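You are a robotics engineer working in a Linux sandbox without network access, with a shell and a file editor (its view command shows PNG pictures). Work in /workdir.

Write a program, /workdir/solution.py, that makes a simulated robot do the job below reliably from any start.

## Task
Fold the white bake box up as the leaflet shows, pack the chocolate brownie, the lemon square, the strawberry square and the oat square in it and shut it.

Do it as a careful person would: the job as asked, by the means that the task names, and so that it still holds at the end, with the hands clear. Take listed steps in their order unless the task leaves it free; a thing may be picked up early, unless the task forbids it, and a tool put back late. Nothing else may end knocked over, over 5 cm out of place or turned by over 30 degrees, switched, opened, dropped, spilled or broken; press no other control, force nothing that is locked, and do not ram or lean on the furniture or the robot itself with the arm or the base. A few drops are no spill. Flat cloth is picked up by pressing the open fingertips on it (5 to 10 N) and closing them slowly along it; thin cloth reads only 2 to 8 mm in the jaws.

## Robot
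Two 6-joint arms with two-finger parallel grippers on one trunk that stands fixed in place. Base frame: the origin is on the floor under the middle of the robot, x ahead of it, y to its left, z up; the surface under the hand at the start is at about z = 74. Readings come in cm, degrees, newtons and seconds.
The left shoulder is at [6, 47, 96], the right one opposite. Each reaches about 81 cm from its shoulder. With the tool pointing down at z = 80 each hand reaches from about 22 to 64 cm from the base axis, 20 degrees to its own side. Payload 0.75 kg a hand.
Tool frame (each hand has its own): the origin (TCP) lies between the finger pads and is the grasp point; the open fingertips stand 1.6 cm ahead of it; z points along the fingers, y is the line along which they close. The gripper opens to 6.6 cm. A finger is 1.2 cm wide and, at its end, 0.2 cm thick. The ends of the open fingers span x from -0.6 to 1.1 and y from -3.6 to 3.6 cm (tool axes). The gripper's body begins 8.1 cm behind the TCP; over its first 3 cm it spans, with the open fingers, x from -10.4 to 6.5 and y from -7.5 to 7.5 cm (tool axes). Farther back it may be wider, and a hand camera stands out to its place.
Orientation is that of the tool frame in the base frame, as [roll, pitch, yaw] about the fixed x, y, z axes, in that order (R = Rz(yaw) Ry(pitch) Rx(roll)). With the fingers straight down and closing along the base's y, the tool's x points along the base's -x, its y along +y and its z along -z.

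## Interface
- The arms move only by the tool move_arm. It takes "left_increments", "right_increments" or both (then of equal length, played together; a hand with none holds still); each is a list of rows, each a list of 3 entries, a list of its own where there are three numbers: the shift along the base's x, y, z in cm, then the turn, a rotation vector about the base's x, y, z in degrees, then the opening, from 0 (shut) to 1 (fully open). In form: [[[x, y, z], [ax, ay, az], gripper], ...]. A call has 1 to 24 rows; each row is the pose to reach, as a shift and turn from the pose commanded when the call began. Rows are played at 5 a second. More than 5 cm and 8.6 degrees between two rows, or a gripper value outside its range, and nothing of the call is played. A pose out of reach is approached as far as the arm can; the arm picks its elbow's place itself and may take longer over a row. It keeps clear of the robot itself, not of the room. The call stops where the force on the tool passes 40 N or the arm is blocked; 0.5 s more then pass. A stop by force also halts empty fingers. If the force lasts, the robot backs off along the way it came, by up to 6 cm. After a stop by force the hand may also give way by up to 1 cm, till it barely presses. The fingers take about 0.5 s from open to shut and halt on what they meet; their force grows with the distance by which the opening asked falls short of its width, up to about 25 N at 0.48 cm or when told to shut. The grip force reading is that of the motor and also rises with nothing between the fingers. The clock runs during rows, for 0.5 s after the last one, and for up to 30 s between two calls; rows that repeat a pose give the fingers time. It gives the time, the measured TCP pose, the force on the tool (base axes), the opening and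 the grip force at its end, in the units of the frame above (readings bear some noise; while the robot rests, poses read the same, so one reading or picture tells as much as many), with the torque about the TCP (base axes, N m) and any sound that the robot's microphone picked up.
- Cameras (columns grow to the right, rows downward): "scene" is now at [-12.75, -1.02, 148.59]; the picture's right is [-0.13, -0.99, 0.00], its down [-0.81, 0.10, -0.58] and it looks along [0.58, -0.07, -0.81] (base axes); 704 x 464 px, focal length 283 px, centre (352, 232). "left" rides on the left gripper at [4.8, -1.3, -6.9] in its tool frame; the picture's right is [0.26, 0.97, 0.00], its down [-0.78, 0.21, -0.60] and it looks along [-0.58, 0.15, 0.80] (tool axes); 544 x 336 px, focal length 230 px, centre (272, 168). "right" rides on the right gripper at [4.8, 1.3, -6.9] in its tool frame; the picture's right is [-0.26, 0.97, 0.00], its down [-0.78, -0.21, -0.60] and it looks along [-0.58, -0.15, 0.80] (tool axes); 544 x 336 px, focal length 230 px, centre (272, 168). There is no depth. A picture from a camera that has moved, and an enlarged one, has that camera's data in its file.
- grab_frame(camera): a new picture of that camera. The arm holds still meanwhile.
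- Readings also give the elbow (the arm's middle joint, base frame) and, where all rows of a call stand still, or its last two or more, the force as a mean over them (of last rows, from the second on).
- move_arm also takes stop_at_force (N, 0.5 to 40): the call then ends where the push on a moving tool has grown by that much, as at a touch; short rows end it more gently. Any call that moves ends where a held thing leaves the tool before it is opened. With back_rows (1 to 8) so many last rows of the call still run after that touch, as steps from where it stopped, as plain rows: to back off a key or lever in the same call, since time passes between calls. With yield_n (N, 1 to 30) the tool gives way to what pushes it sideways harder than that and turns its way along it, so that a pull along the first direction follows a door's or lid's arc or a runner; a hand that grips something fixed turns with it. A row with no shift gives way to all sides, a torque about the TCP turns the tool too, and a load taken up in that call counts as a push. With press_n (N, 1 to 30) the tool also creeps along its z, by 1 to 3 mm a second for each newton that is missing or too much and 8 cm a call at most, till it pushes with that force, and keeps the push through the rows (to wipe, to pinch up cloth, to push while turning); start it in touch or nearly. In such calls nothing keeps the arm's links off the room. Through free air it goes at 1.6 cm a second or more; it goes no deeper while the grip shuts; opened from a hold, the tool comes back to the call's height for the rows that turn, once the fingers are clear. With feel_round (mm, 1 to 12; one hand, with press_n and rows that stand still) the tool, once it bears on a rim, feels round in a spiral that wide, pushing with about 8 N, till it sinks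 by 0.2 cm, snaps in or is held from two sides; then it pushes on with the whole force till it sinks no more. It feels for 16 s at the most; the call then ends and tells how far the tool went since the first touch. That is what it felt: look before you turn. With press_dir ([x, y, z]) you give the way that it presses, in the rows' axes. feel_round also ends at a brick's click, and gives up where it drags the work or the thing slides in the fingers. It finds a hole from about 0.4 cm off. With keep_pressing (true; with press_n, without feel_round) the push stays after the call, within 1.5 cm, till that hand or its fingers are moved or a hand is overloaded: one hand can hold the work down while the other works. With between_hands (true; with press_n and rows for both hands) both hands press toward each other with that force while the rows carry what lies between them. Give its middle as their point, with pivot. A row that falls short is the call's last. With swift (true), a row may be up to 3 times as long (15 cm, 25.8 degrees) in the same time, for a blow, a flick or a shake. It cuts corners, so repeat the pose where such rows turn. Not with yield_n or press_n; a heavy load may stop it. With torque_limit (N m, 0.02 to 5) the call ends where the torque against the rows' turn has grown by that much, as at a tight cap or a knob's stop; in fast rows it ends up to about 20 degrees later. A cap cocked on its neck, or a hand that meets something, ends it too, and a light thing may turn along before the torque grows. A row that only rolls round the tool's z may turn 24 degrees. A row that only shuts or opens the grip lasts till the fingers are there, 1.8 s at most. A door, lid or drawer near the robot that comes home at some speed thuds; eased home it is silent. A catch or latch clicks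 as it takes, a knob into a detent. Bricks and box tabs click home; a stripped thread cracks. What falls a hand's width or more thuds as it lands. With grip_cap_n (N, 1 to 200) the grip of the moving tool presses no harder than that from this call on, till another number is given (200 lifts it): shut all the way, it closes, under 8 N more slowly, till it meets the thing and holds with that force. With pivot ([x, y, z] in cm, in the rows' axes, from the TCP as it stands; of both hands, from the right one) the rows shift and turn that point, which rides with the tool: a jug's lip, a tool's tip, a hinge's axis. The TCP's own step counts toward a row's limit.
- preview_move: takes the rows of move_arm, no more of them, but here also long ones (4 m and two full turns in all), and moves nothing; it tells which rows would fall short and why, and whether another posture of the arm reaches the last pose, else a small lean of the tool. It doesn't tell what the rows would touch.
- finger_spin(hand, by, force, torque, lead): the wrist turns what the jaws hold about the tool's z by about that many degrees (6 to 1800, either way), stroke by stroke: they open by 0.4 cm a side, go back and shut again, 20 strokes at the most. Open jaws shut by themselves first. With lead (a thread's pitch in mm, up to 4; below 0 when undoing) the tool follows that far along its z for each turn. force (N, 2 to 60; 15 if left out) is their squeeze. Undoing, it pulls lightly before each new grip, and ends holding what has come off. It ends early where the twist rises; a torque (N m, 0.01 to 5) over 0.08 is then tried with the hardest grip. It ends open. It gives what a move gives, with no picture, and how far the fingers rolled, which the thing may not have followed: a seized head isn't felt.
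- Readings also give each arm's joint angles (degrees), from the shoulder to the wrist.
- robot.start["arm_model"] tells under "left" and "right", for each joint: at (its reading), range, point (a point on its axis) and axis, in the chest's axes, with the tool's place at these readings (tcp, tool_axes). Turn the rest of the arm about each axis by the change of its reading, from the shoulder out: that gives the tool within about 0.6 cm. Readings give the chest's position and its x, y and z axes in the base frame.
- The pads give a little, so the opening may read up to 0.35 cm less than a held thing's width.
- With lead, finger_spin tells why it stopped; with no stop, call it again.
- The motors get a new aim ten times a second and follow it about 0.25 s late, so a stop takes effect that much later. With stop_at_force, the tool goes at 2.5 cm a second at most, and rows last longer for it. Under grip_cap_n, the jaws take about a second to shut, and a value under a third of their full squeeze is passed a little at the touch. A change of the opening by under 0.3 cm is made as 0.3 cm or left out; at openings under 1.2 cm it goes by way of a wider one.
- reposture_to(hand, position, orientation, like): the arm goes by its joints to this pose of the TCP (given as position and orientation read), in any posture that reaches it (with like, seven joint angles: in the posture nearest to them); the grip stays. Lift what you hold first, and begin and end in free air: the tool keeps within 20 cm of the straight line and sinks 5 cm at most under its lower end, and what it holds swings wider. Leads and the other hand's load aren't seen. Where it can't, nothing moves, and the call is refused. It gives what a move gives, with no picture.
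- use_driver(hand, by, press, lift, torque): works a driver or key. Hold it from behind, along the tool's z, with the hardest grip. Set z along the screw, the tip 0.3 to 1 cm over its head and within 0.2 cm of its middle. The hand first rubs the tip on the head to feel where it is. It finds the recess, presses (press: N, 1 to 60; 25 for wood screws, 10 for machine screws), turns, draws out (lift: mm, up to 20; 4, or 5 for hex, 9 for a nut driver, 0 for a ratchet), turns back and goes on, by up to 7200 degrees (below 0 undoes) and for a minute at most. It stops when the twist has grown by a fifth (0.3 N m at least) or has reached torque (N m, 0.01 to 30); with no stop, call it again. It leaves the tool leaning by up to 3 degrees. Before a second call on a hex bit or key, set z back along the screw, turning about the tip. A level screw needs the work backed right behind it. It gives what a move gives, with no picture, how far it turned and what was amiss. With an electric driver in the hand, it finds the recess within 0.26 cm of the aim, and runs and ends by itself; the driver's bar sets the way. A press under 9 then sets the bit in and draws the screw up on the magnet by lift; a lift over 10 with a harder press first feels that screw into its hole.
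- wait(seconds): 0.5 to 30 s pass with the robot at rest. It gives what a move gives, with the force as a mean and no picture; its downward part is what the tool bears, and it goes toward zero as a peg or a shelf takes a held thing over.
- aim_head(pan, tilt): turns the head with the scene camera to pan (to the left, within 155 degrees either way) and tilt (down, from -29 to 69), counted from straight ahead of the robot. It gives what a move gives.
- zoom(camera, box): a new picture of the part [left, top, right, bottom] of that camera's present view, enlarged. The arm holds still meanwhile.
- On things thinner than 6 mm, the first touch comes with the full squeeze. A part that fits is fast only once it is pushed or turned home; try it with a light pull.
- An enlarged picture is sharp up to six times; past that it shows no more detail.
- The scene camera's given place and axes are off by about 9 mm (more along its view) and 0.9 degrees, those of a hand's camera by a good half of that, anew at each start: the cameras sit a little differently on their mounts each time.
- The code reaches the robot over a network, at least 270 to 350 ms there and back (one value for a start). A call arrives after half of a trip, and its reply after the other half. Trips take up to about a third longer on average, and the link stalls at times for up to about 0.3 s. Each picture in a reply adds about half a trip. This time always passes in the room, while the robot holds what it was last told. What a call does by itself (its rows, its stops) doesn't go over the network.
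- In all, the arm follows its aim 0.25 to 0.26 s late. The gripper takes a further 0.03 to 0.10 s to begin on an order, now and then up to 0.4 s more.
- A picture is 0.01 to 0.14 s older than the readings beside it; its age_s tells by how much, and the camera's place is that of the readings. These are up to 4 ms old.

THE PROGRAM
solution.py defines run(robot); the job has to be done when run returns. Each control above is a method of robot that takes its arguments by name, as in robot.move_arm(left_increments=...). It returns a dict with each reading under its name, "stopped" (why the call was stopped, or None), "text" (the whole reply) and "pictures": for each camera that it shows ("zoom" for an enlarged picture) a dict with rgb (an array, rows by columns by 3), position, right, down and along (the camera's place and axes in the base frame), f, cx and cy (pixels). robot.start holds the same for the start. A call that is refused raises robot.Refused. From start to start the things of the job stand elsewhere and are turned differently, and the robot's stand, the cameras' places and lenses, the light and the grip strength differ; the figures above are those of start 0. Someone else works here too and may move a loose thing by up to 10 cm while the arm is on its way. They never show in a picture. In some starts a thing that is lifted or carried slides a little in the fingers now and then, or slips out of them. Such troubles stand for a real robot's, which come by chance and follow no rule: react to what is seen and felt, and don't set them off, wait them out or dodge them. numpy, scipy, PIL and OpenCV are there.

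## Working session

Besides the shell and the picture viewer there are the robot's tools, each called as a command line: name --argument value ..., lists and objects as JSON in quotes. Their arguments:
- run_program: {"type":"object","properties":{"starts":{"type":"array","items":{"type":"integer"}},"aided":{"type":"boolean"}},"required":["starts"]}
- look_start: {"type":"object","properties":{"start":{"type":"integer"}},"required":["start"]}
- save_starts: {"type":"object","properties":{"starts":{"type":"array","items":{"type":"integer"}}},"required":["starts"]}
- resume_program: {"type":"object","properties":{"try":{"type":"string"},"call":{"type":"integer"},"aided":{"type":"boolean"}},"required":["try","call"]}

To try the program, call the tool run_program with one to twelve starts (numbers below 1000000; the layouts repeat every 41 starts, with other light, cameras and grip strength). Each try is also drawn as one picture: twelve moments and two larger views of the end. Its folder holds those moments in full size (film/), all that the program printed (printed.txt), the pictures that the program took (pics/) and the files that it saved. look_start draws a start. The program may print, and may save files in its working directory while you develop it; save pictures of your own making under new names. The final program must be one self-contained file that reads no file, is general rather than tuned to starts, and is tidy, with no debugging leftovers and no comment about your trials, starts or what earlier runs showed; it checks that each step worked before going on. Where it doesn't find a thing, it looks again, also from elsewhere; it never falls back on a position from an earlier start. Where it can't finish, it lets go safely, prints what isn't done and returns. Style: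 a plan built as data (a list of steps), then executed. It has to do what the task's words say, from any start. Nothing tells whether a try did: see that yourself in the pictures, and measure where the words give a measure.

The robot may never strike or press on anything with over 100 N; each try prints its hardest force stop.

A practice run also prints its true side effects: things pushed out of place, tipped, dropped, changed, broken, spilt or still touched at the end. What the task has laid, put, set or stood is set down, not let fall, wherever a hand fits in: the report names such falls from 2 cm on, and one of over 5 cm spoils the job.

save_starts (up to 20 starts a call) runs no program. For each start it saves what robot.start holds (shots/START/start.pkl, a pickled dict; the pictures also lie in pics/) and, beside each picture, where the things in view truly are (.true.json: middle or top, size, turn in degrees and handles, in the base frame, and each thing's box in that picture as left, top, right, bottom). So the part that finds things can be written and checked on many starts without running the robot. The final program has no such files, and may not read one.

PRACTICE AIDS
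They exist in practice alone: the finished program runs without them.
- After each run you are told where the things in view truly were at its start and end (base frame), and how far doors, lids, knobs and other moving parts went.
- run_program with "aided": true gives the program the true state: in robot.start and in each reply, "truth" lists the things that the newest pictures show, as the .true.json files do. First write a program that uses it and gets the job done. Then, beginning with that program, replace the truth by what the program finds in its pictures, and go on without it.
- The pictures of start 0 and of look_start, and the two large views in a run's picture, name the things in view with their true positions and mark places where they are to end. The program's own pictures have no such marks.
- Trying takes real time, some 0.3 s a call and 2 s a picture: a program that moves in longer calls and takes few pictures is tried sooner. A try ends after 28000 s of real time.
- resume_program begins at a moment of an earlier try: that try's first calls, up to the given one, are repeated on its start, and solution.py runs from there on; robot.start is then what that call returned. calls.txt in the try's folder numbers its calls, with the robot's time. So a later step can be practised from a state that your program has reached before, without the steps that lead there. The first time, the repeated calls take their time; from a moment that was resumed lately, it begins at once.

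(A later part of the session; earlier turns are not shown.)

```bash
cd /workdir && cat src/d_rig.py src/dev.py src/z_plan.py
```

```text
# --------------------------------------------------------------------------
# Moving the arms
# --------------------------------------------------------------------------

STIFFNESS = np.array([155, 286, 450, 68, 76, 40])        # of the joints, N m per radian
FRICTION = np.array([0.13, 0.45, 0.42, 0.15, 0.2, 0.12])  # how far they lag, degrees


@dataclass
class Pose:
    """Where a fingertip (side -1 or 1) or the point between the two (0) is to be."""
    tip: np.ndarray
    R: np.ndarray
    gap: float = FULL_GAP   # the opening that is asked for
    side: int = 0
    width: float = None     # the opening to expect, where the fingers meet something
    push: np.ndarray = field(default_factory=lambda: np.zeros(3))

    @property
    def opening(self):
        return self.gap if self.width is None else self.width

    @property
    def tcp(self):
        return self.tip - self.R @ fingertip(self.side, self.opening)

    def but(self, **changes):
        return replace(self, **changes)

    def shifted(self, by):
        return replace(self, tip=self.tip + by)

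    def backed(self, by):
        return self.shifted(-by * self.R[:, 2])

    def toward(self, goal, share):
        """The pose that share of the way to the goal; the goal's fingertip goes straight."""
        def blend(a, b):
            return a + (b - a) * share

        start = self.tcp + self.R @ fingertip(goal.side, self.opening)
        gap = blend(self.gap, goal.gap) if self.gap and goal.gap else goal.gap
        return Pose(blend(start, goal.tip), rotation(rotation_vector(goal.R @ self.R.T) * share) @ self.R, gap,
                    goal.side, blend(self.opening, goal.opening), blend(self.push, goal.push))


class Arm:
    """One arm's readings and commands. Commands lead the wanted pose by what the joints lag and sag."""

    def __init__(self, hand, sight, reply):
        self.hand, self.sight = hand, sight
        self.direction, self.extra, self.trim = np.zeros(6), np.zeros(6), np.zeros((2, 6))
        self.read(reply)
        self.anchor(FULL_GAP)

    def read(self, reply):
        R = Rotation.from_euler("xyz", reply[f"{self.hand}_orientation"], degrees=True).as_matrix()
        joints = np.radians(np.delete(reply[f"{self.hand}_joint angles"], 2))
        self.q_read = inverse(self.hand, np.array(reply[f"{self.hand}_position"]), R, joints)
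        self.width, self.grip = reply[f"{self.hand}_width"], reply[f"{self.hand}_gripper_force"]
        self.force = np.array(reply[f"{self.hand}_ft_force"])

    @property
    def q(self):
        return self.q_read + self.sight.offsets(self.hand)

    def now(self, side=0):
        tcp, R = forward(self.hand, self.q)
        return Pose(tcp + R @ fingertip(side, self.width), R, self.width, side)

    def anchor(self, gap):
        """Start anew from where the arm stands, when its last command is not known."""
        self.wanted, self.q_wanted, self.adrift = self.now().but(gap=gap, width=self.width), self.q, True
        self.command = forward(self.hand, self.q_read)

    def command_for(self, pose):
        """The TCP pose to command next in order to come to a pose."""
        q = inverse(self.hand, pose.tcp, pose.R, self.q_wanted)
        reversal = 0.005 if pose.push.any() else 0.0005
        direction = np.clip(self.direction + (q - self.q_wanted) / reversal, -1, 1)
        self.direction, self.extra = direction, self.extra * (direction * self.direction > 0)
        self.wanted, self.q_wanted = pose, q
        weight, (_, _, axes, points) = gravity_torques(self.hand, q), chain(self.hand, q)
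        load = np.cross(axes, (pose.tip - points) / 100) @ pose.push
        lag = np.radians(FRICTION + [0, 0.09 * abs(weight - load)[1], 0, 0, 0, 0]) + self.trim[0]
        lag *= np.interp(np.linalg.norm(pose.push), [0, 12], [1, 0.35])
        lead = lag * self.direction + self.trim[1] + self.extra + (load - weight) / STIFFNESS
        lead[1] += np.radians(0.075 * (weight[1] - 5.6))
        return forward(self.hand, q - self.sight.offsets(self.hand) + lead)

    def learn(self, q_before):
        """After a move through free air, correct the lead by a part of what was missed."""
        moved = abs(self.q - q_before) > np.radians(1.0)
        self.trim += 0.15 * moved * np.clip(self.q_wanted - self.q, -0.01, 0.01) * [self.direction, np.ones(6)]

    def make_up(self):
        """Let the next command make up for what the joints have missed."""
        missed = self.q_wanted - self.q
        self.extra = (self.extra + missed) * (missed * self.direction > 0)
        self.q_wanted = self.q


class Rig:
    """The robot's controls, in true coordinates."""

    def __init__(self, robot):
        self.robot, self.sight, self.reply = robot, Sight(), robot.start
        self.arms = {hand: Arm(hand, self.sight, robot.start) for hand in SIDE}
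        self.clicks = 0

    def call(self, control, **arguments):
        try:
            reply = getattr(self.robot, control)(**arguments)
        except self.robot.Refused as refusal:
            raise Trouble(f"{control} was refused: {refusal}")
        self.clicks += sum(line.count("click") for line in reply["text"].splitlines() if "heard" in line)
        return reply

    def act(self, control, **arguments):
        self.reply = self.call(control, **arguments)
        for arm in self.arms.values():
            arm.read(self.reply)
        return self.reply

    def developed(self, picture, hand):
        shot = Shot(picture, hand, self.arms)
        self.sight.block_arms(shot)
        return shot

    def shot(self, hand=None):
        camera = hand or "scene"
        return self.developed(self.call("grab_frame", camera=camera)["pictures"][camera], hand)

    def close_up(self, wide, points):
        """An enlarged part of a wide shot's view that shows these points."""
        R, p = self.sight.camera(wide)
        uv, size = wide.pixels((points - p) @ R), np.array(wide.card.shape[::-1])
        half = size * min(0.5, max(((uv.max(0) - uv.min(0)) / 2 + 8) / size))
        middle = np.clip((uv.max(0) + uv.min(0)) / 2, half, size - half)
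        reply = self.call("zoom", camera=wide.hand or "scene", box=[*(middle - half), *(middle + half)])
        return self.developed(reply["pictures"]["zoom"], wide.hand)

    def command_anew(self, arm, p, R):
        arm.adrift = True
        self.act("reposture_to", hand=arm.hand, position=list(p), like=self.reply[f"{arm.hand}_joint angles"],
                 orientation=list(Rotation.from_matrix(R).as_euler("xyz", degrees=True)))
        arm.command, arm.adrift = (p, R), False

    def settle(self, hand):
        """Make an arm's commanded pose known again. It has to be in free air."""
        arm = self.arms[hand]
        if arm.adrift:
            arm.anchor(arm.wanted.gap)
            self.command_anew(arm, *arm.command)

    def move(self, paths, step=2.5, spin=6.0, jaw=3.0, hold=1, free=False, **options):
        """Take one or both hands through lists of poses.

        A row shifts by at most step, turns by at most spin and changes the opening by at most jaw.
        """
        arms = [self.arms[hand] for hand in paths]
        before, rows = [arm.q for arm in arms], [[(*arm.command, None) for arm in arms]]
        for goals in zip(*paths.values()):
            starts = [arm.wanted for arm in arms]
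            count = max(max(np.linalg.norm(a.tcp - b.tcp) / step, angle_between(a.R, b.R) / spin,
                            abs(a.opening - b.opening) / jaw, np.linalg.norm(a.push - b.push) / 8, 0.1)
                        for a, b in zip(starts, goals))
            for share in np.linspace(0, 1, int(np.ceil(count)) + 1)[1:]:
                poses = [a.toward(b, share) for a, b in zip(starts, goals)]
                rows += self.split(rows[-1], [(*arm.command_for(pose), pose.gap) for arm, pose in zip(arms, poses)])
            for arm, goal in zip(arms, goals):
                arm.wanted = goal
        rows = rows[1:] + rows[-1:] * hold
        while rows:
            rows = self.play(arms, rows[:24], options) + rows[24:]
        if free:
            for arm, q in zip(arms, before):
                arm.learn(q)

    @staticmethod
    def split(last, row):
        """Rows that lead on to the given one within the limits of a row."""
        count = int(np.ceil(max(max(np.linalg.norm(b[0] - a[0]) / 4.9, angle_between(a[1], b[1]) / 8.4, 0.1)
                                for a, b in zip(last, row))))
        return [[(a[0] + (b[0] - a[0]) * u, rotation(rotation_vector(b[1] @ a[1].T) * u) @ a[1], b[2])
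                 for a, b in zip(last, row)] for u in np.linspace(0, 1, count + 1)[1:]]

    def play(self, arms, rows, options):
        """Play rows. Where the call ends only because the fingers lost touch of a thing, give back the rest."""
        increments = {}
        for arm, own in zip(arms, zip(*rows)):
            p0, R0 = arm.command
            increments[f"{arm.hand}_increments"] = [
                [list(p - p0), list(np.degrees(rotation_vector(R @ R0.T))), float(np.clip(gap / FULL_GAP, 0, 1))]
                for p, R, gap in own]
            arm.command = own[-1][:2]
        reply = self.act("move_arm", **increments, **options)
        let_loose = re.search(r"row (\d+)[^\n]*held thing left", reply["text"])
        if let_loose:
            rest = rows[min(int(let_loose[1]), len(rows)) - 1:]
            for arm, (p, R, _) in zip(arms, rest[0]):
                self.command_anew(arm, p, R)
            return rest
        if reply["stopped"] or "as far as" in reply["text"]:
            gaps = {arm: gap for arm, (_, _, gap) in zip(arms, rows[-1])}
            for arm in self.arms.values():
                arm.anchor(gaps.get(arm, arm.wanted.gap))
            raise Trouble(f"a move ended early ({reply['stopped'] or 'out of reach'})")
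        return []
import pickle, builtins, os, time, traceback
np.set_printoptions(precision=2,suppress=True,linewidth=170)
MOCK=os.getcwd()=='/tmp/mock'
_log=open('log.txt','w'); _det=open('detail.txt','w')
def det(*a): builtins.print(*a,file=_det,flush=True)
def log(*a): builtins.print(*a,file=_log,flush=True); det('#',*a)
def print(*a): builtins.print(*a); log('PRINT',*a)
class Spy:
    def __init__(s,robot,n=0): s.r=robot; s.n=n; s.start=robot.start; s.Refused=robot.Refused; s.truth={}; s.age={}; s.note(robot.start)
    def note(s,r):
        for t in r.get('truth',[]): k=t['name'].replace('white bake box','').strip() or 'box'; s.truth[k]=t; s.age[k]=s.n
    def __getattr__(s,k):
        def f(**a):
            r=getattr(s.r,k)(**a); s.n+=k!='preview_move'; s.note(r)
            ex=[l for l in r['text'].split('\n') if not l.startswith(('time','left_','right_','chest','head','left joints','right joints','stops so far'))]
            if ex and k not in('grab_frame','zoom'): (det if 'held thing' in ex[0] and len(ex)==1 else log)('  !!',s.n,' '.join(ex)[:110])
            return r
        return f
AB=lambda k:''.join(w[0] for w in k.split()) if k!='lid' else k
def tangles(B): return {k:t['now'] for k,t in B.rig.robot.truth.items() if 'now' in t}
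def boxerr(B):
    b=B.rig.robot.truth.get('box')
    return ' box %s%s'%(','.join('%.1f'%x for x in np.r_[b['centre'][:2],b['yaw']]-B.sight.place),' z%.1f t%d'%(b['centre'][2],b['tilt']) if b['tilt'] or b['centre'][2]>74.25 else '') if b else ''
def state(B,tag,hands):
    s=''
    for h in hands:
        a=B.arms[h]; n=a.now(a.wanted.side); RB=B.axes()
        f=lambda v,p:','.join('%.*f'%(p,x) for x in v); s+=' %s %s e %s w%.2f g%.0f F%s'%(h[0].upper(),f((n.tip-B.at(0,0))@RB,1),f((n.tcp-a.wanted.tcp)@RB,1),a.width,a.grip,f(a.force@RB,0))
    now={AB(k):round(v) for k,v in tangles(B).items()}; old=DEV.get('old',{}); DEV['old']=now
    det(B.rig.robot.n,tag+s+boxerr(B),' '.join('%s=%d'%(k,v) for k,v in now.items() if v!=old.get(k,0)))
DEV={}
def save(B,name):
    r=B.rig.robot
    D=dict(B={k:v for k,v in vars(B).items() if k not in('rig','sight','arms','overview','cakes','holding')},holding=B.holding and B.holding.__name__,cakes={k:vars(c) for k,c in B.cakes.items()},sight=vars(B.sight),arms={h:{k:(vars(v) if k=='wanted' else v) for k,v in vars(a).items() if k!='sight'} for h,a in B.arms.items()},overview=vars(B.overview),n=r.n,truth=r.truth)
    os.makedirs('ck',exist_ok=True); pickle.dump(D,open('ck/%s.pkl'%name,'wb'))
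def restore(B,path):
    D=pickle.load(open('/workdir/runs/'+path+'.pkl','rb')); vars(B).update(D['B']); vars(B.sight).update(D['sight'])
    B.holding=D['holding'] and globals()[D['holding']]; B.cakes={k:Cake(**c) for k,c in D['cakes'].items()}
    for h,a in D['arms'].items(): vars(B.arms[h]).update(a); B.arms[h].wanted=Pose(**a['wanted'])
    B.overview=Shot.__new__(Shot); vars(B.overview).update(D['overview']); B.rig.robot.n=D['n']; B.rig.robot.truth={**D['truth'],**B.rig.robot.truth}
def keep(B,shot,tag,x,P):
    if MOCK: return
    os.makedirs('keep',exist_ok=True)
    d={k:v for k,v in vars(shot).items() if k not in('card','blocked','rgb')}; d['png']=cv2.imencode('.png',shot.rgb)[1]
    pickle.dump(dict(shot=d,x=x,P=P,after=B.sight.x.copy(),truth=dict(B.rig.robot.truth),white=B.white),open('keep/%04d_%s.pkl'%(B.rig.robot.n,tag),'wb'))
def patch(cls,name):
    def deco(f):
        old=getattr(cls,name); setattr(cls,name,lambda *a,**k:f(old,*a,**k))
    return deco
@patch(Rig,'move')
def _(old,s,paths,**k):
    import sys; fr=sys._getframe(2)
    while fr.f_code.co_name in('move','<lambda>','_'): fr=fr.f_back
    try: return old(s,paths,**k)
    finally: state(DEV['B'],fr.f_code.co_name,paths)
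@patch(Sight,'see')
def _(old,S,shot):
    if 'B' not in DEV: return old(S,shot)
    B=DEV['B']; x,P=S.x.copy(),S.P.copy(); doubt=S.doubtful; ok=old(S,shot); keep(B,shot,shot.hand or 'see',x,P)
    if shot.hand: det('see',shot.hand,ok); return ok
    T=tangles(B); r=B.rig.robot; out=[]
    for k,name in enumerate(PANELS):
        t=T.get(name); fresh=t is not None and r.age.get(name,-9)>=r.n-1; e=S.folds[k]
        if doubt[k] and abs(e-DEV.get(name,0))>1.5 or abs(e-DEV.get(name,0))>3 or fresh and abs(t-e)>3: out.append('%s=%.0f'%(AB(name),e)+('(%.0f%s)'%(t,'' if fresh else '?') if t is not None and abs(t-e)>2 else '')); DEV[name]=e
    log(' ',r.n,'see %.2f'%(S.agreement(shot,S.x) if not MOCK else 1) if ok else 'SEE FAILED',('at %.1f,%.1f,%.0f'%tuple(S.place) if np.abs(S.place-DEV.get('at',0)).max()>.6 else '')+boxerr(B),*out); DEV['at']=S.place
    return ok
@patch(Bench,'find_cakes')
def _(old,B):
    try: old(B)
    finally:
        keep(B,B.overview,'cakes',B.sight.x.copy(),B.sight.P.copy()); T=B.rig.robot.truth
        log('  cakes',' '.join('%s %.1f,%.1f,%.0f f%.2f'%(k[:3],*(B.within(c.middle)[:2] if in_tray(B,c) else c.middle[:2]),c.yaw,c.fit)+(' (%.1f,%.1f)'%tuple((T[k]['centre']-c.middle)[:2]) if k in T else '') for k,c in B.cakes.items()),'slate',B.slate,'edge',B.near_edge)
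_perform=perform
def perform(B,step):
    k=DEV['k']=DEV.get('k',-1)+1
    if k==0:
        B.rig.robot=Spy(B.rig.robot); DEV['B']=B; DEV['t']=time.time()
        if RESUME: restore(B,'%s/ck/%02d'%RESUME)
    if RESUME and k<RESUME[1]: return
    if k>=STOP: raise SystemExit
    if B.overview: save(B,'%02d'%k)
    log('== %d %s call %d t%d'%(k,step.name,B.rig.robot.n,time.time()-DEV['t']))
    _perform(B,step)
_run=run
def run(robot):
    try: _run(robot)
    except SystemExit: save(DEV['B'],'%02d'%DEV['k']); log('== stop',DEV['k'],'call',DEV['B'].rig.robot.n)
    except Exception:
        log('CRASH',' | '.join(l.strip()[-100:] for l in traceback.format_exc().split('\n') if 'File' in l or not l.startswith(' '))[-600:])
        if MOCK: raise
    log('end call',DEV['B'].rig.robot.n,'t%d'%(time.time()-DEV['t']))
RESUME=None; STOP=99


# --------------------------------------------------------------------------
# The plan
# --------------------------------------------------------------------------

@dataclass
class Step:
    """An action is repeated until what is then seen reaches the aim; after the last try, the least will do."""
    name: str
    act: Callable           # takes the bench and the number of the try
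    measure: Callable
    aim: float
    least: float
    tries: int
    place: Callable = None  # where the box is to stand
    hold: Callable = None   # how the right hand holds it down
    look: Callable = Bench.check


def folded(*names):
    """The measure that adds up these creases' angles."""
    return lambda bench: sum(map(bench.sight.fold, names))


def lever(name, goal, crease=None, panel=None):
    return partial(stroke, crease=crease or name, panel=panel or name, goal=goal, gives=name)


def make_plan():
    sides = ["right side", "left side"]
    ears = [("left back ear", 174, 87), ("right back ear", 174, 87),
            ("left front ear", 162, 79), ("right front ear", 162, 79)]
    return [
        Step("find the flat box", survey, lambda bench: len(bench.white), 3, 3, 4),
        Step("find the cakes", lambda bench, _: bench.find_cakes(), lambda bench: len(bench.cakes), 4, 4, 3),
        *[Step(f"crease the {name}", lever(name, 95), folded(name), 34, 25, 10, place_for_sides) for name in sides],
        *[Step(f"stand the {name} up", partial(sweep, name=name), folded(name), 81, 77, 6, place_for_sides,
               hold_inner_wall) for name in sides],
        *[Step(f"turn the {name} in", partial(fold_ear, name=name, goal=goal), folded(name), aim, aim - 4, 8,
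               place_for_sides, hold_inner_wall) for name, goal, aim in ears],
        Step("crease the inner wall", lever("inner wall", 170, "wall top", "inner wall"), folded("inner wall"),
             82, 76, 14, place_for_inner_wall),
        Step("raise the front wall", lever("front wall", 97, "front wall", "wall top"), folded("front wall"),
             42, 36, 10, place_for_inner_wall),
        *[Step(f"square the {name}", partial(square_up, name=name), folded(name), 82, 70, 1, place_for_inner_wall)
          for name in sides],
        Step("roll the inner wall into its slots", roll_front, folded(*LATCHED), 260, 260, 6, place_for_rolling),
        *[Step(f"turn the {name} in", lever(name, 178), folded(name), 93, 89, 12, place_for_wings)
          for name in ("left lid wing", "right lid wing")],
        Step("turn the lid flap in", lever("lid flap", 107), folded("lid flap"), 51, 45, 10, place_for_wings),
        Step("crease the lid", scoop_lid, folded("lid"), 36, 30, 5, place_for_packing, hold_front_wall),
        Step("raise the back wall", raise_back_wall, folded("back wall"), 30, 24, 5, None, hold_front_wall),
        Step("pack the cakes", pack_cake, cakes_packed, 4, 4, 14, look=Bench.check_with_cakes),
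        Step("shut the lid", shut_lid, folded("back wall", "lid"), 168, 163, 5),
        Step("press the lid home", press_lid, folded("back wall", "lid"), 177, 173, 2),
    ]


def perform(bench, step):
    before = -np.inf
    for attempt in range(step.tries):
        if step.measure(bench) >= step.aim:
            return
        stuck, before = step.measure(bench) < before + 1, step.measure(bench)
        try:
            if step.place:
                bring(bench, step.place(bench), closely=stuck)
            bench.hold_with(step.hold)
            step.act(bench, attempt)
        except Trouble as trouble:
            print(f"{step.name}: {trouble}")
            bench.back_off()
        step.look(bench)
    if step.measure(bench) < step.least:
        raise Trouble("its tries are used up")


def run(robot):
    bench, steps = Bench(robot), make_plan()
    for k, step in enumerate(steps):
        try:
            perform(bench, step)
        except Trouble as trouble:
            print(f"Stopped at '{step.name}': {trouble}. Not done: {'; '.join(rest.name for rest in steps[k:])}.")
            bench.back_off()
            return
    print("The box is folded, packed and shut.")
```

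```bash
cd /workdir && cat src/e_work.py
```

```text
# --------------------------------------------------------------------------
# The bench
# --------------------------------------------------------------------------

LEAFLET_FOOT, LEAFLET_SIDE = 52.0, 2.0       # the leaflet stands no nearer and no farther right
HEAD_TILT = 52
REST = {hand: Pose(np.array([24.0, 58.0 * s, 101.0]), pointing_down(heading(90 + 32 * s))) for hand, s in SIDE.items()}
LOOKOUT = {hand: Pose(np.array([36.0, 16.0 * s, 102.0]), pointing_down(heading(90))) for hand, s in SIDE.items()}


def other(hand):
    return "left" if hand == "right" else "right"


def posture(hand, pose):
    """The joint values for a pose, with the hand not flipped over."""
    q = inverse(hand, pose.tcp, pose.R)
    if q[4] < 0:
        q[3:] = (np.array([q[3] + np.pi, -q[4], q[5] + np.pi]) + np.pi) % (2 * np.pi) - np.pi
    return q


def slack(hand, *poses):
    """How far (degrees) the arm stays from its joints' ends and from a straight wrist or elbow along these poses."""
    q, least = posture(hand, poses[0]), np.inf
    for pose in poses:
        q = inverse(hand, pose.tcp, pose.R, q)
        margin = min(*(q - JOINT_LOW), *(JOINT_HIGH - q), q[2] - 0.4, q[4] - 0.25, 2.5 - abs(q[3]))
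        least = min(least, np.degrees(margin) - 5 * np.linalg.norm(forward(hand, q)[0] - pose.tcp))
    return least


def hands_apart(poses):
    """The gap between the two arms in these poses."""
    a, b = (arm_spheres(hand, posture(hand, pose), pose.opening) for hand, pose in poses.items())
    return (np.linalg.norm(a[:, None, :3] - b[:, :3], axis=2) - a[:, None, 3] - b[:, 3]).min()


def body_balls(hand, pose):
    balls = hand_spheres(hand, pose.opening)
    return np.c_[balls[:, :3] @ pose.R.T + pose.tcp, balls[:, 3]]


def finger_points(pose):
    return np.vstack([finger_edges(s)[::5] + fingertip(s, pose.opening) for s in (-1, 1)]) @ pose.R.T + pose.tcp


class Bench:
    """The robot, and what is known of the things on the table."""

    def __init__(self, robot):
        self.rig = Rig(robot)
        self.sight, self.arms = self.rig.sight, self.rig.arms
        self.overview = None        # the scene camera's wide shot
        self.white = {}             # the card's colour in each camera
        self.near_edge, self.far_edge = PLATFORM_FRONT, LEAFLET_FOOT
        self.slate, self.cakes = None, {}
        self.holding = None         # how the right hand holds the box down
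        self.guesses = []           # folds to try at the next look, each with its spread

    # ---- the box's frame

    def axes(self):
        return about_z(np.radians(self.sight.place[2]))

    def at(self, x, y, z=0.0):
        return np.array([*self.sight.place[:2], TABLE]) + self.axes() @ [x, y, z]

    def way(self, x, y):
        return self.axes() @ [x, y, 0.0]

    def within(self, point):
        """A point in the box's frame."""
        return (point - self.at(0, 0)) @ self.axes()

    def folds_but(self, folds):
        return [folds.get(name, angle) for name, angle in zip(PANELS, self.sight.folds)]

    def on(self, name, point, folds={}):
        """A point of a panel (given on the flat blank) and the panel's axes, as it stands or with other folds."""
        R, t = (part[NUMBER[name]] for part in panel_frames(self.folds_but(folds)))
        return self.at(*(R @ point + t)), self.axes() @ R

    def corners(self):
        return np.vstack(box_corners(self.sight.folds)) @ self.axes().T + self.at(0, 0)

    @contextmanager
    def supposing(self, place, folds={}):
        """Reckon for a while as if the box stood elsewhere or were folded otherwise."""
        actual = self.sight.x.copy()
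        self.sight.x[self.sight.PART["place"].start:] = [*place, *self.folds_but(folds)]
        try:
            yield
        finally:
            self.sight.x = actual

    # ---- room for the hands

    def clearance(self, hand, pose, but=(), fingers=False):
        """How far the gripper's body, or the whole gripper, stays from the box, leaving some panels aside."""
        balls = body_balls(hand, pose)
        if fingers:
            balls = np.vstack([balls, np.insert(finger_points(pose), 3, 0, axis=1)])
        middles, gaps = self.within(balls[:, :3]), []
        for (name, panel), R, t in zip(PANELS.items(), *panel_frames(self.sight.folds)):
            if not set(lineage(name)) & set(but):
                local = (middles - t) @ R
                gaps.append(np.hypot(np.maximum(panel.beyond(local), 0), local[:, 2]) - balls[:, 3])
        return np.min(gaps) - CARD / 2

    def room(self, hand, pose):
        """How far the gripper's body stays from the robot's platform and the leaflet's stand."""
        (x, y, z), radii = body_balls(hand, pose)[:, :3].T, body_balls(hand, pose)[:, 3]
        platform = np.maximum(x - PLATFORM_FRONT, z - PLATFORM_TOP) - 2
        leaflet = np.maximum(LEAFLET_SIDE - y, 0.85 * (self.far_edge - x) + 0.5 * (z - TABLE))
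        return (np.minimum(platform, leaflet) - radii).min()

    def headroom(self, hand, pose):
        """How far the gripper's body stays from the table, the slate and the cakes."""
        middles, radii = np.split(body_balls(hand, pose), [3], axis=1)
        over_slate = np.maximum(outside(middles, self.slate, SLATE_HALF), middles[:, 2] - TABLE - SLATE_HEIGHT)
        gaps = [middles[:, 2] - TABLE, over_slate, *(cake.gap_to(middles) for cake in self.cakes.values())]
        return (np.min(gaps, 0) - radii[:, 0]).min()

    def ease(self, hand, *poses):
        """How well an arm takes these poses: below zero it does not, at one it does so with ease."""
        return min(1, slack(hand, *poses) / 8, *(0.5 + self.room(hand, pose) / 5 for pose in poses),
                   *(self.headroom(hand, pose) - 0.3 for pose in poses))

    def clear_of_slate(self, place, *parts):
        """A place for the box, moved to the left until these rectangles of its frame miss the slate."""
        place, slate = np.array(place, float), placed(rectangle(-SLATE_HALF, SLATE_HALF), self.slate)
        while any(overlap(placed(rectangle(*part), place), slate) for part in parts):
            place[1] += 0.25
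        return place

    # ---- moving

    def move(self, hand, *poses, **options):
        self.rig.move({hand: poses}, **options)

    def home_in(self, hand, within=0.2):
        """Bring a hand that bears little or no load closer to where it was sent."""
        arm = self.arms[hand]
        for _ in range(3):
            if np.linalg.norm(arm.now().tcp - arm.wanted.tcp) > within:
                arm.make_up()
                self.move(hand, arm.wanted)

    def travel(self, hand, goal, height=None):
        """Go up, over by the joints and down to a pose. The height to keep may be a function of the place."""
        arm, height = self.arms[hand], height or max(7, self.corners()[:, 2].max() - TABLE + 3)
        start, arm.extra = arm.wanted.but(push=np.zeros(3)), np.zeros(6)

        def raised(pose):
            least = TABLE + (height(pose.tip) if callable(height) else height)
            return pose.shifted(UP * max(0.0, least - pose.tip[2]))

        start, over = raised(start), raised(goal)
        if arm.adrift:
            self.move(hand, start)
            self.rig.settle(hand)
        a, b = inverse(hand, start.tcp, start.R, arm.q_wanted), posture(hand, over)
        path = []
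        for share in np.linspace(0, 1, int(np.degrees(abs(b - a).max()) / 6) + 2):
            tcp, R = forward(hand, a + (b - a) * share)
            pose = Pose(tcp + R @ fingertip(0, 0), R, goal.gap if share > 0.3 else start.gap)
            pose.tip[2] = TABLE if callable(height) else max(pose.tip[2], min(start.tip[2], over.tip[2]))
            path.append(raised(pose) if callable(height) else pose)
        self.move(hand, *path, goal, step=4.5, spin=8.0, hold=2, free=True)

    def approach(self, hand, goal, height=None):
        self.travel(hand, goal, height)
        self.confirm()

    def park(self, hand, height=None):
        if np.linalg.norm(self.arms[hand].wanted.tip - REST[hand].tip) > 1:
            self.travel(hand, REST[hand], height)

    def withdraw(self, hand):
        """Take a hand off whatever it touches."""
        arm = self.arms[hand]
        self.holding = self.holding if hand == "left" else None
        if np.linalg.norm(arm.wanted.tip - REST[hand].tip) > 1:
            pose = arm.wanted.but(push=np.zeros(3), width=None)
            if arm.width > 0.2:
                pose.gap = min(FULL_GAP, arm.width + 1)
            self.move(hand, pose.backed(0.6), pose.backed(5).shifted(UP * 2), step=2)

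    def back_off(self):
        """Get both hands clear, as far as that can be done."""
        for act in (self.withdraw, self.park, self.park):
            for hand in SIDE:
                with suppress(Trouble):
                    act(hand)

    def bear_down(self, hand, pose, force):
        """Press on, from a pose in touch, until the arm's reading shows a force."""
        push = force + 4
        for _ in range(4):
            self.move(hand, pose.but(push=-push * UP), step=1.2, hold=2)
            lack = force - self.arms[hand].force[2]
            if lack < 2.5:
                break
            push += min(lack, 9)

    def hold_down(self, hand, pose, force):
        self.approach(hand, pose.shifted(UP * 4))
        self.move(hand, pose.shifted(UP * 0.6), hold=2)
        self.home_in(hand, 0.3)
        self.bear_down(hand, pose, force)

    def hold_with(self, hold):
        """Let the right hand hold the box in a way, or not at all. After a stop it has to take hold anew."""
        if self.holding and (hold is not self.holding or self.arms["right"].adrift):
            self.withdraw("right")
            self.park("right")
        if hold and not self.holding:
            hold(self)
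            self.holding = hold

    # ---- looking

    def expect_folding(self, name, goal, neighbours):
        """A crease is about to be bent toward an angle. It may stay as it is, and its neighbours may give."""
        start, end = self.sight.fold(name), springs_back_to(goal)
        self.sight.doubt(neighbours, 4)
        self.sight.expect_fold(name, (start + max(start, end)) / 2, max(4, (end - start) / 4))

    def confirm(self):
        """Make sure that the box still stands where it stood."""
        evidence = self.sight.evidence(self.rig.close_up(self.overview, self.corners()), self.sight.x)
        if np.isfinite(evidence).sum() > 30 and np.nanmean(evidence) < 0.5:
            raise Trouble("the box has been moved")

    def look(self):
        """See the box, taking the guess at its folds that fits best."""
        sight, shot = self.sight, self.rig.close_up(self.overview, self.corners())

        def fit(guess):
            with self.supposing(sight.place, guess[0]):
                return np.nansum(sight.evidence(shot, sight.rough_fit(shot, sight.x)) - 0.4)

        if self.guesses:
            folds, spread = max(self.guesses, key=fit)
            for name, angle in folds.items():
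                sight.expect_fold(name, angle, spread)
        self.guesses = []
        return sight.see(shot)

    def turn_head(self, pan):
        self.rig.act("aim_head", pan=pan, tilt=HEAD_TILT)
        self.overview = self.rig.shot()
        return self.overview

    def wide_shots(self):
        """Shots of the table from one standpoint after another, for as long as they are asked for."""
        self.hold_with(None)
        for hand in SIDE:
            self.park(hand, 24)
        yield self.turn_head(0)
        for hand in SIDE:
            self.travel(hand, LOOKOUT[hand], 26)
            yield self.rig.shot(hand)
            self.park(hand, 26)
        yield self.turn_head(15)

    def search(self):
        """Find the box wherever it stands."""
        for shot in self.wide_shots():
            self.sight.search(shot)
            if self.sight.see(self.rig.close_up(shot, self.corners())):
                return
        raise Trouble("the box was not found")

    def check(self):
        """Clear the view and see how the box stands now."""
        for hand in ["left"] if self.holding else SIDE:
            self.park(hand)
        self.sight.loosen(0.8, 1.5)
        if not self.look():
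            self.sight.loosen(1.0, 2.9)
            self.search()

    def check_with_cakes(self):
        self.check()
        self.find_cakes()

    def beside(self, cake):
        return [other for other in self.cakes.values() if other is not cake]

    def base_height(self, point):
        """How high the ground is under a cake at a place."""
        if outside(point, self.sight.place, 8) < 0:
            return CARD
        return SLATE_HEIGHT if outside(point, self.slate, SLATE_HALF) < 0 else 0.0

    def find_cakes(self):
        """Find the slate and all the cakes, each first where it is thought to be."""
        thought, self.cakes = {name: [cake.middle] for name, cake in self.cakes.items()}, {}
        for wide in self.wide_shots():
            white = self.white[wide.hand]
            spots = spot_cakes(self.sight, wide, white)
            if not wide.hand:
                loose = [spot for own in spots.values() for spot in own[:1] if outside(spot, self.sight.place, 10) > 0]
                self.slate = find_slate(self.sight, wide, white, self.near_edge, loose)
            for name in [name for name in TINTS if name not in self.cakes]:
                for spot in [*thought.get(name, []), *spots[name]]:
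                    middle = np.array([*spot[:2], TABLE + self.base_height(spot) + CAKE_HEIGHT / 2])
                    shot = self.rig.close_up(wide, middle + 3 * CAKE_CORNERS)
                    cake = fit_cake(self.sight, shot, white, middle, 3.0)
                    centred = abs(cake.middle - middle).max() < 3.0
                    if centred and cake.fit > PLAIN_FIT and kind_of(self.sight, shot, white, cake) == name:
                        self.cakes[name] = cake
                        break
            if len(self.cakes) == len(TINTS):
                return
        raise Trouble("not found: " + ", ".join(set(TINTS) - set(self.cakes)))


# --------------------------------------------------------------------------
# Getting to know the table, the arms and the cameras
# --------------------------------------------------------------------------

def viewpoints(bench, hand, count):
    """Varied poses from which a hand's camera sees much of the blank's outline."""
    lens, random, poses = bench.rig.shot(hand), np.random.default_rng(1), []
    edges = EDGE_POINT[EDGE_CUT] @ bench.axes().T + bench.at(0, 0)
    for _ in range(4000):
        toward, closing = map(heading, random.uniform(0, 360, 2))
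        pose = Pose(random.uniform([24, -25, TABLE + 7], [48, 55, TABLE + 17]),
                    leaning(toward, random.uniform(0, 35)) @ pointing_down(closing))
        seen = ((edges - pose.tcp) @ pose.R - lens.p) @ lens.R
        uv = lens.pixels(seen)
        shown = (uv > 10).all(1) & (uv < [534, 115]).all(1) & (seen[:, 2] < 40)
        if shown.sum() > 90 and slack(hand, pose) > 6:
            x, _, _, radius = arm_spheres(hand, posture(hand, pose), FULL_GAP).T
            if (x + radius).max() < 54 and (x - radius)[:21].min() > PLATFORM_FRONT + 2:
                poses.append(pose)
    joints = np.array([posture(hand, pose) for pose in poses]) * [3, 2, 2, 1.5, 1.5, 1]
    chosen = [0]
    while len(chosen) < min(count, len(poses)):
        chosen.append(np.argmax(np.linalg.norm(joints[:, None] - joints[chosen], axis=2).min(1)))
    return [poses[k] for k in sorted(chosen, key=lambda k: joints[k, 5])]


def survey(bench, _):
    """Find the flat blank, and learn the arms' and cameras' errors from views of it."""
    sight = bench.sight
    sight.reset()
    bench.search()
    first, views = sight.x.copy(), {}
    for hand in SIDE:
        views[hand] = []
        for pose in viewpoints(bench, hand, 10):
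            bench.travel(hand, pose, 12)
            shot = bench.rig.shot(hand)
            if sight.see(shot):
                views[hand].append(shot)
        bench.park(hand, 24)
    views[None] = [bench.rig.close_up(bench.turn_head(0), bench.corners())]
    if sight.agreement(views[None][0], first) < 0.7 or min(len(views[hand]) for hand in SIDE) < 6:
        raise Trouble("the blank was moved or hardly seen")
    estimate = sight.x
    sight.reset()
    sight.expect_place(estimate[sight.PART["place"]], 2.0)
    sight.x, sight.P = sight.refine(views[None] + views["left"] + views["right"], estimate)
    sight.keep_errors()
    bench.white = {camera: np.median([shot.white for shot in shots], 0) for camera, shots in views.items()}
    bench.near_edge = find_table_edge(sight, bench.overview, bench.corners()[:, 0].min() - 1)
    bench.far_edge = max(LEAFLET_FOOT, bench.corners()[:, 0].max() - 5)


# --------------------------------------------------------------------------
# Sliding the box
# --------------------------------------------------------------------------

def slide(bench, goal, force=24):
    """Press both fingertips on the flat back wall and take the box to a place (x, y, yaw).

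    The box only turns with the fingers while it slides, so a short way is made longer by a detour.
    """
    start, ahead = bench.sight.place, bench.within(bench.corners())[:, 1].min()
    spare = max(0.0, abs(goal[2] - start[2]) / 1.5 - np.linalg.norm((goal - start)[:2])) / 2
    places = [start, bench.clear_of_slate((start + goal) / 2 + [0, spare, 0], ((-10, ahead - 1), (10, 0))), goal]

    def poses_for(x, lean, side):
        for place in places:
            with bench.supposing(place):
                yield Pose(bench.at(x, 12.1, CARD + 0.6 * sine(lean)),
                           leaning(bench.way(0, 1), lean) @ pointing_down(bench.way(side, 0)))

    ways = [list(poses_for(x, lean, side)) for lean in (0, 15, 28) for x in (0, -2, 2, 4) for side in (-1, 1)]
    poses = max(ways, key=lambda way: bench.ease("left", *way))
    bench.approach("left", poses[0].shifted(UP * 3))
    bench.sight.expect_place(goal, 1.5)
    bench.move("left", poses[0].shifted(UP * 0.3), poses[0].but(push=-force * UP), step=1.2)
    path = []
    for a, b in zip(poses, poses[1:]):
        push = force * (0.45 * unit(b.tip - a.tip) - UP)
        path += [a.but(push=push), b.but(push=push)]
    bench.move("left", *path, poses[-1].but(push=-force * UP), step=1.5, spin=3, hold=2)
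    bench.move("left", poses[-1].shifted(UP * 0.5), poses[-1].shifted(UP * 8))


def bring(bench, goal, closely):
    """Slide the box to a place, unless it stands about there already. There is least room toward the slate."""
    def within(x, y, yaw):
        miss = bench.sight.place - goal
        return (abs(miss) < [x, y, yaw]).all() and miss[1] > -1.2

    for attempt in range(5):
        if within(1.2, 1.2, 4) if attempt == 1 or (closely and not attempt) else within(2.2, 2.6, 6):
            return
        bench.hold_with(None)
        slide(bench, goal)
        bench.check()
    if not within(2.2, 2.6, 8):
        raise Trouble("the box does not slide to its place")
```

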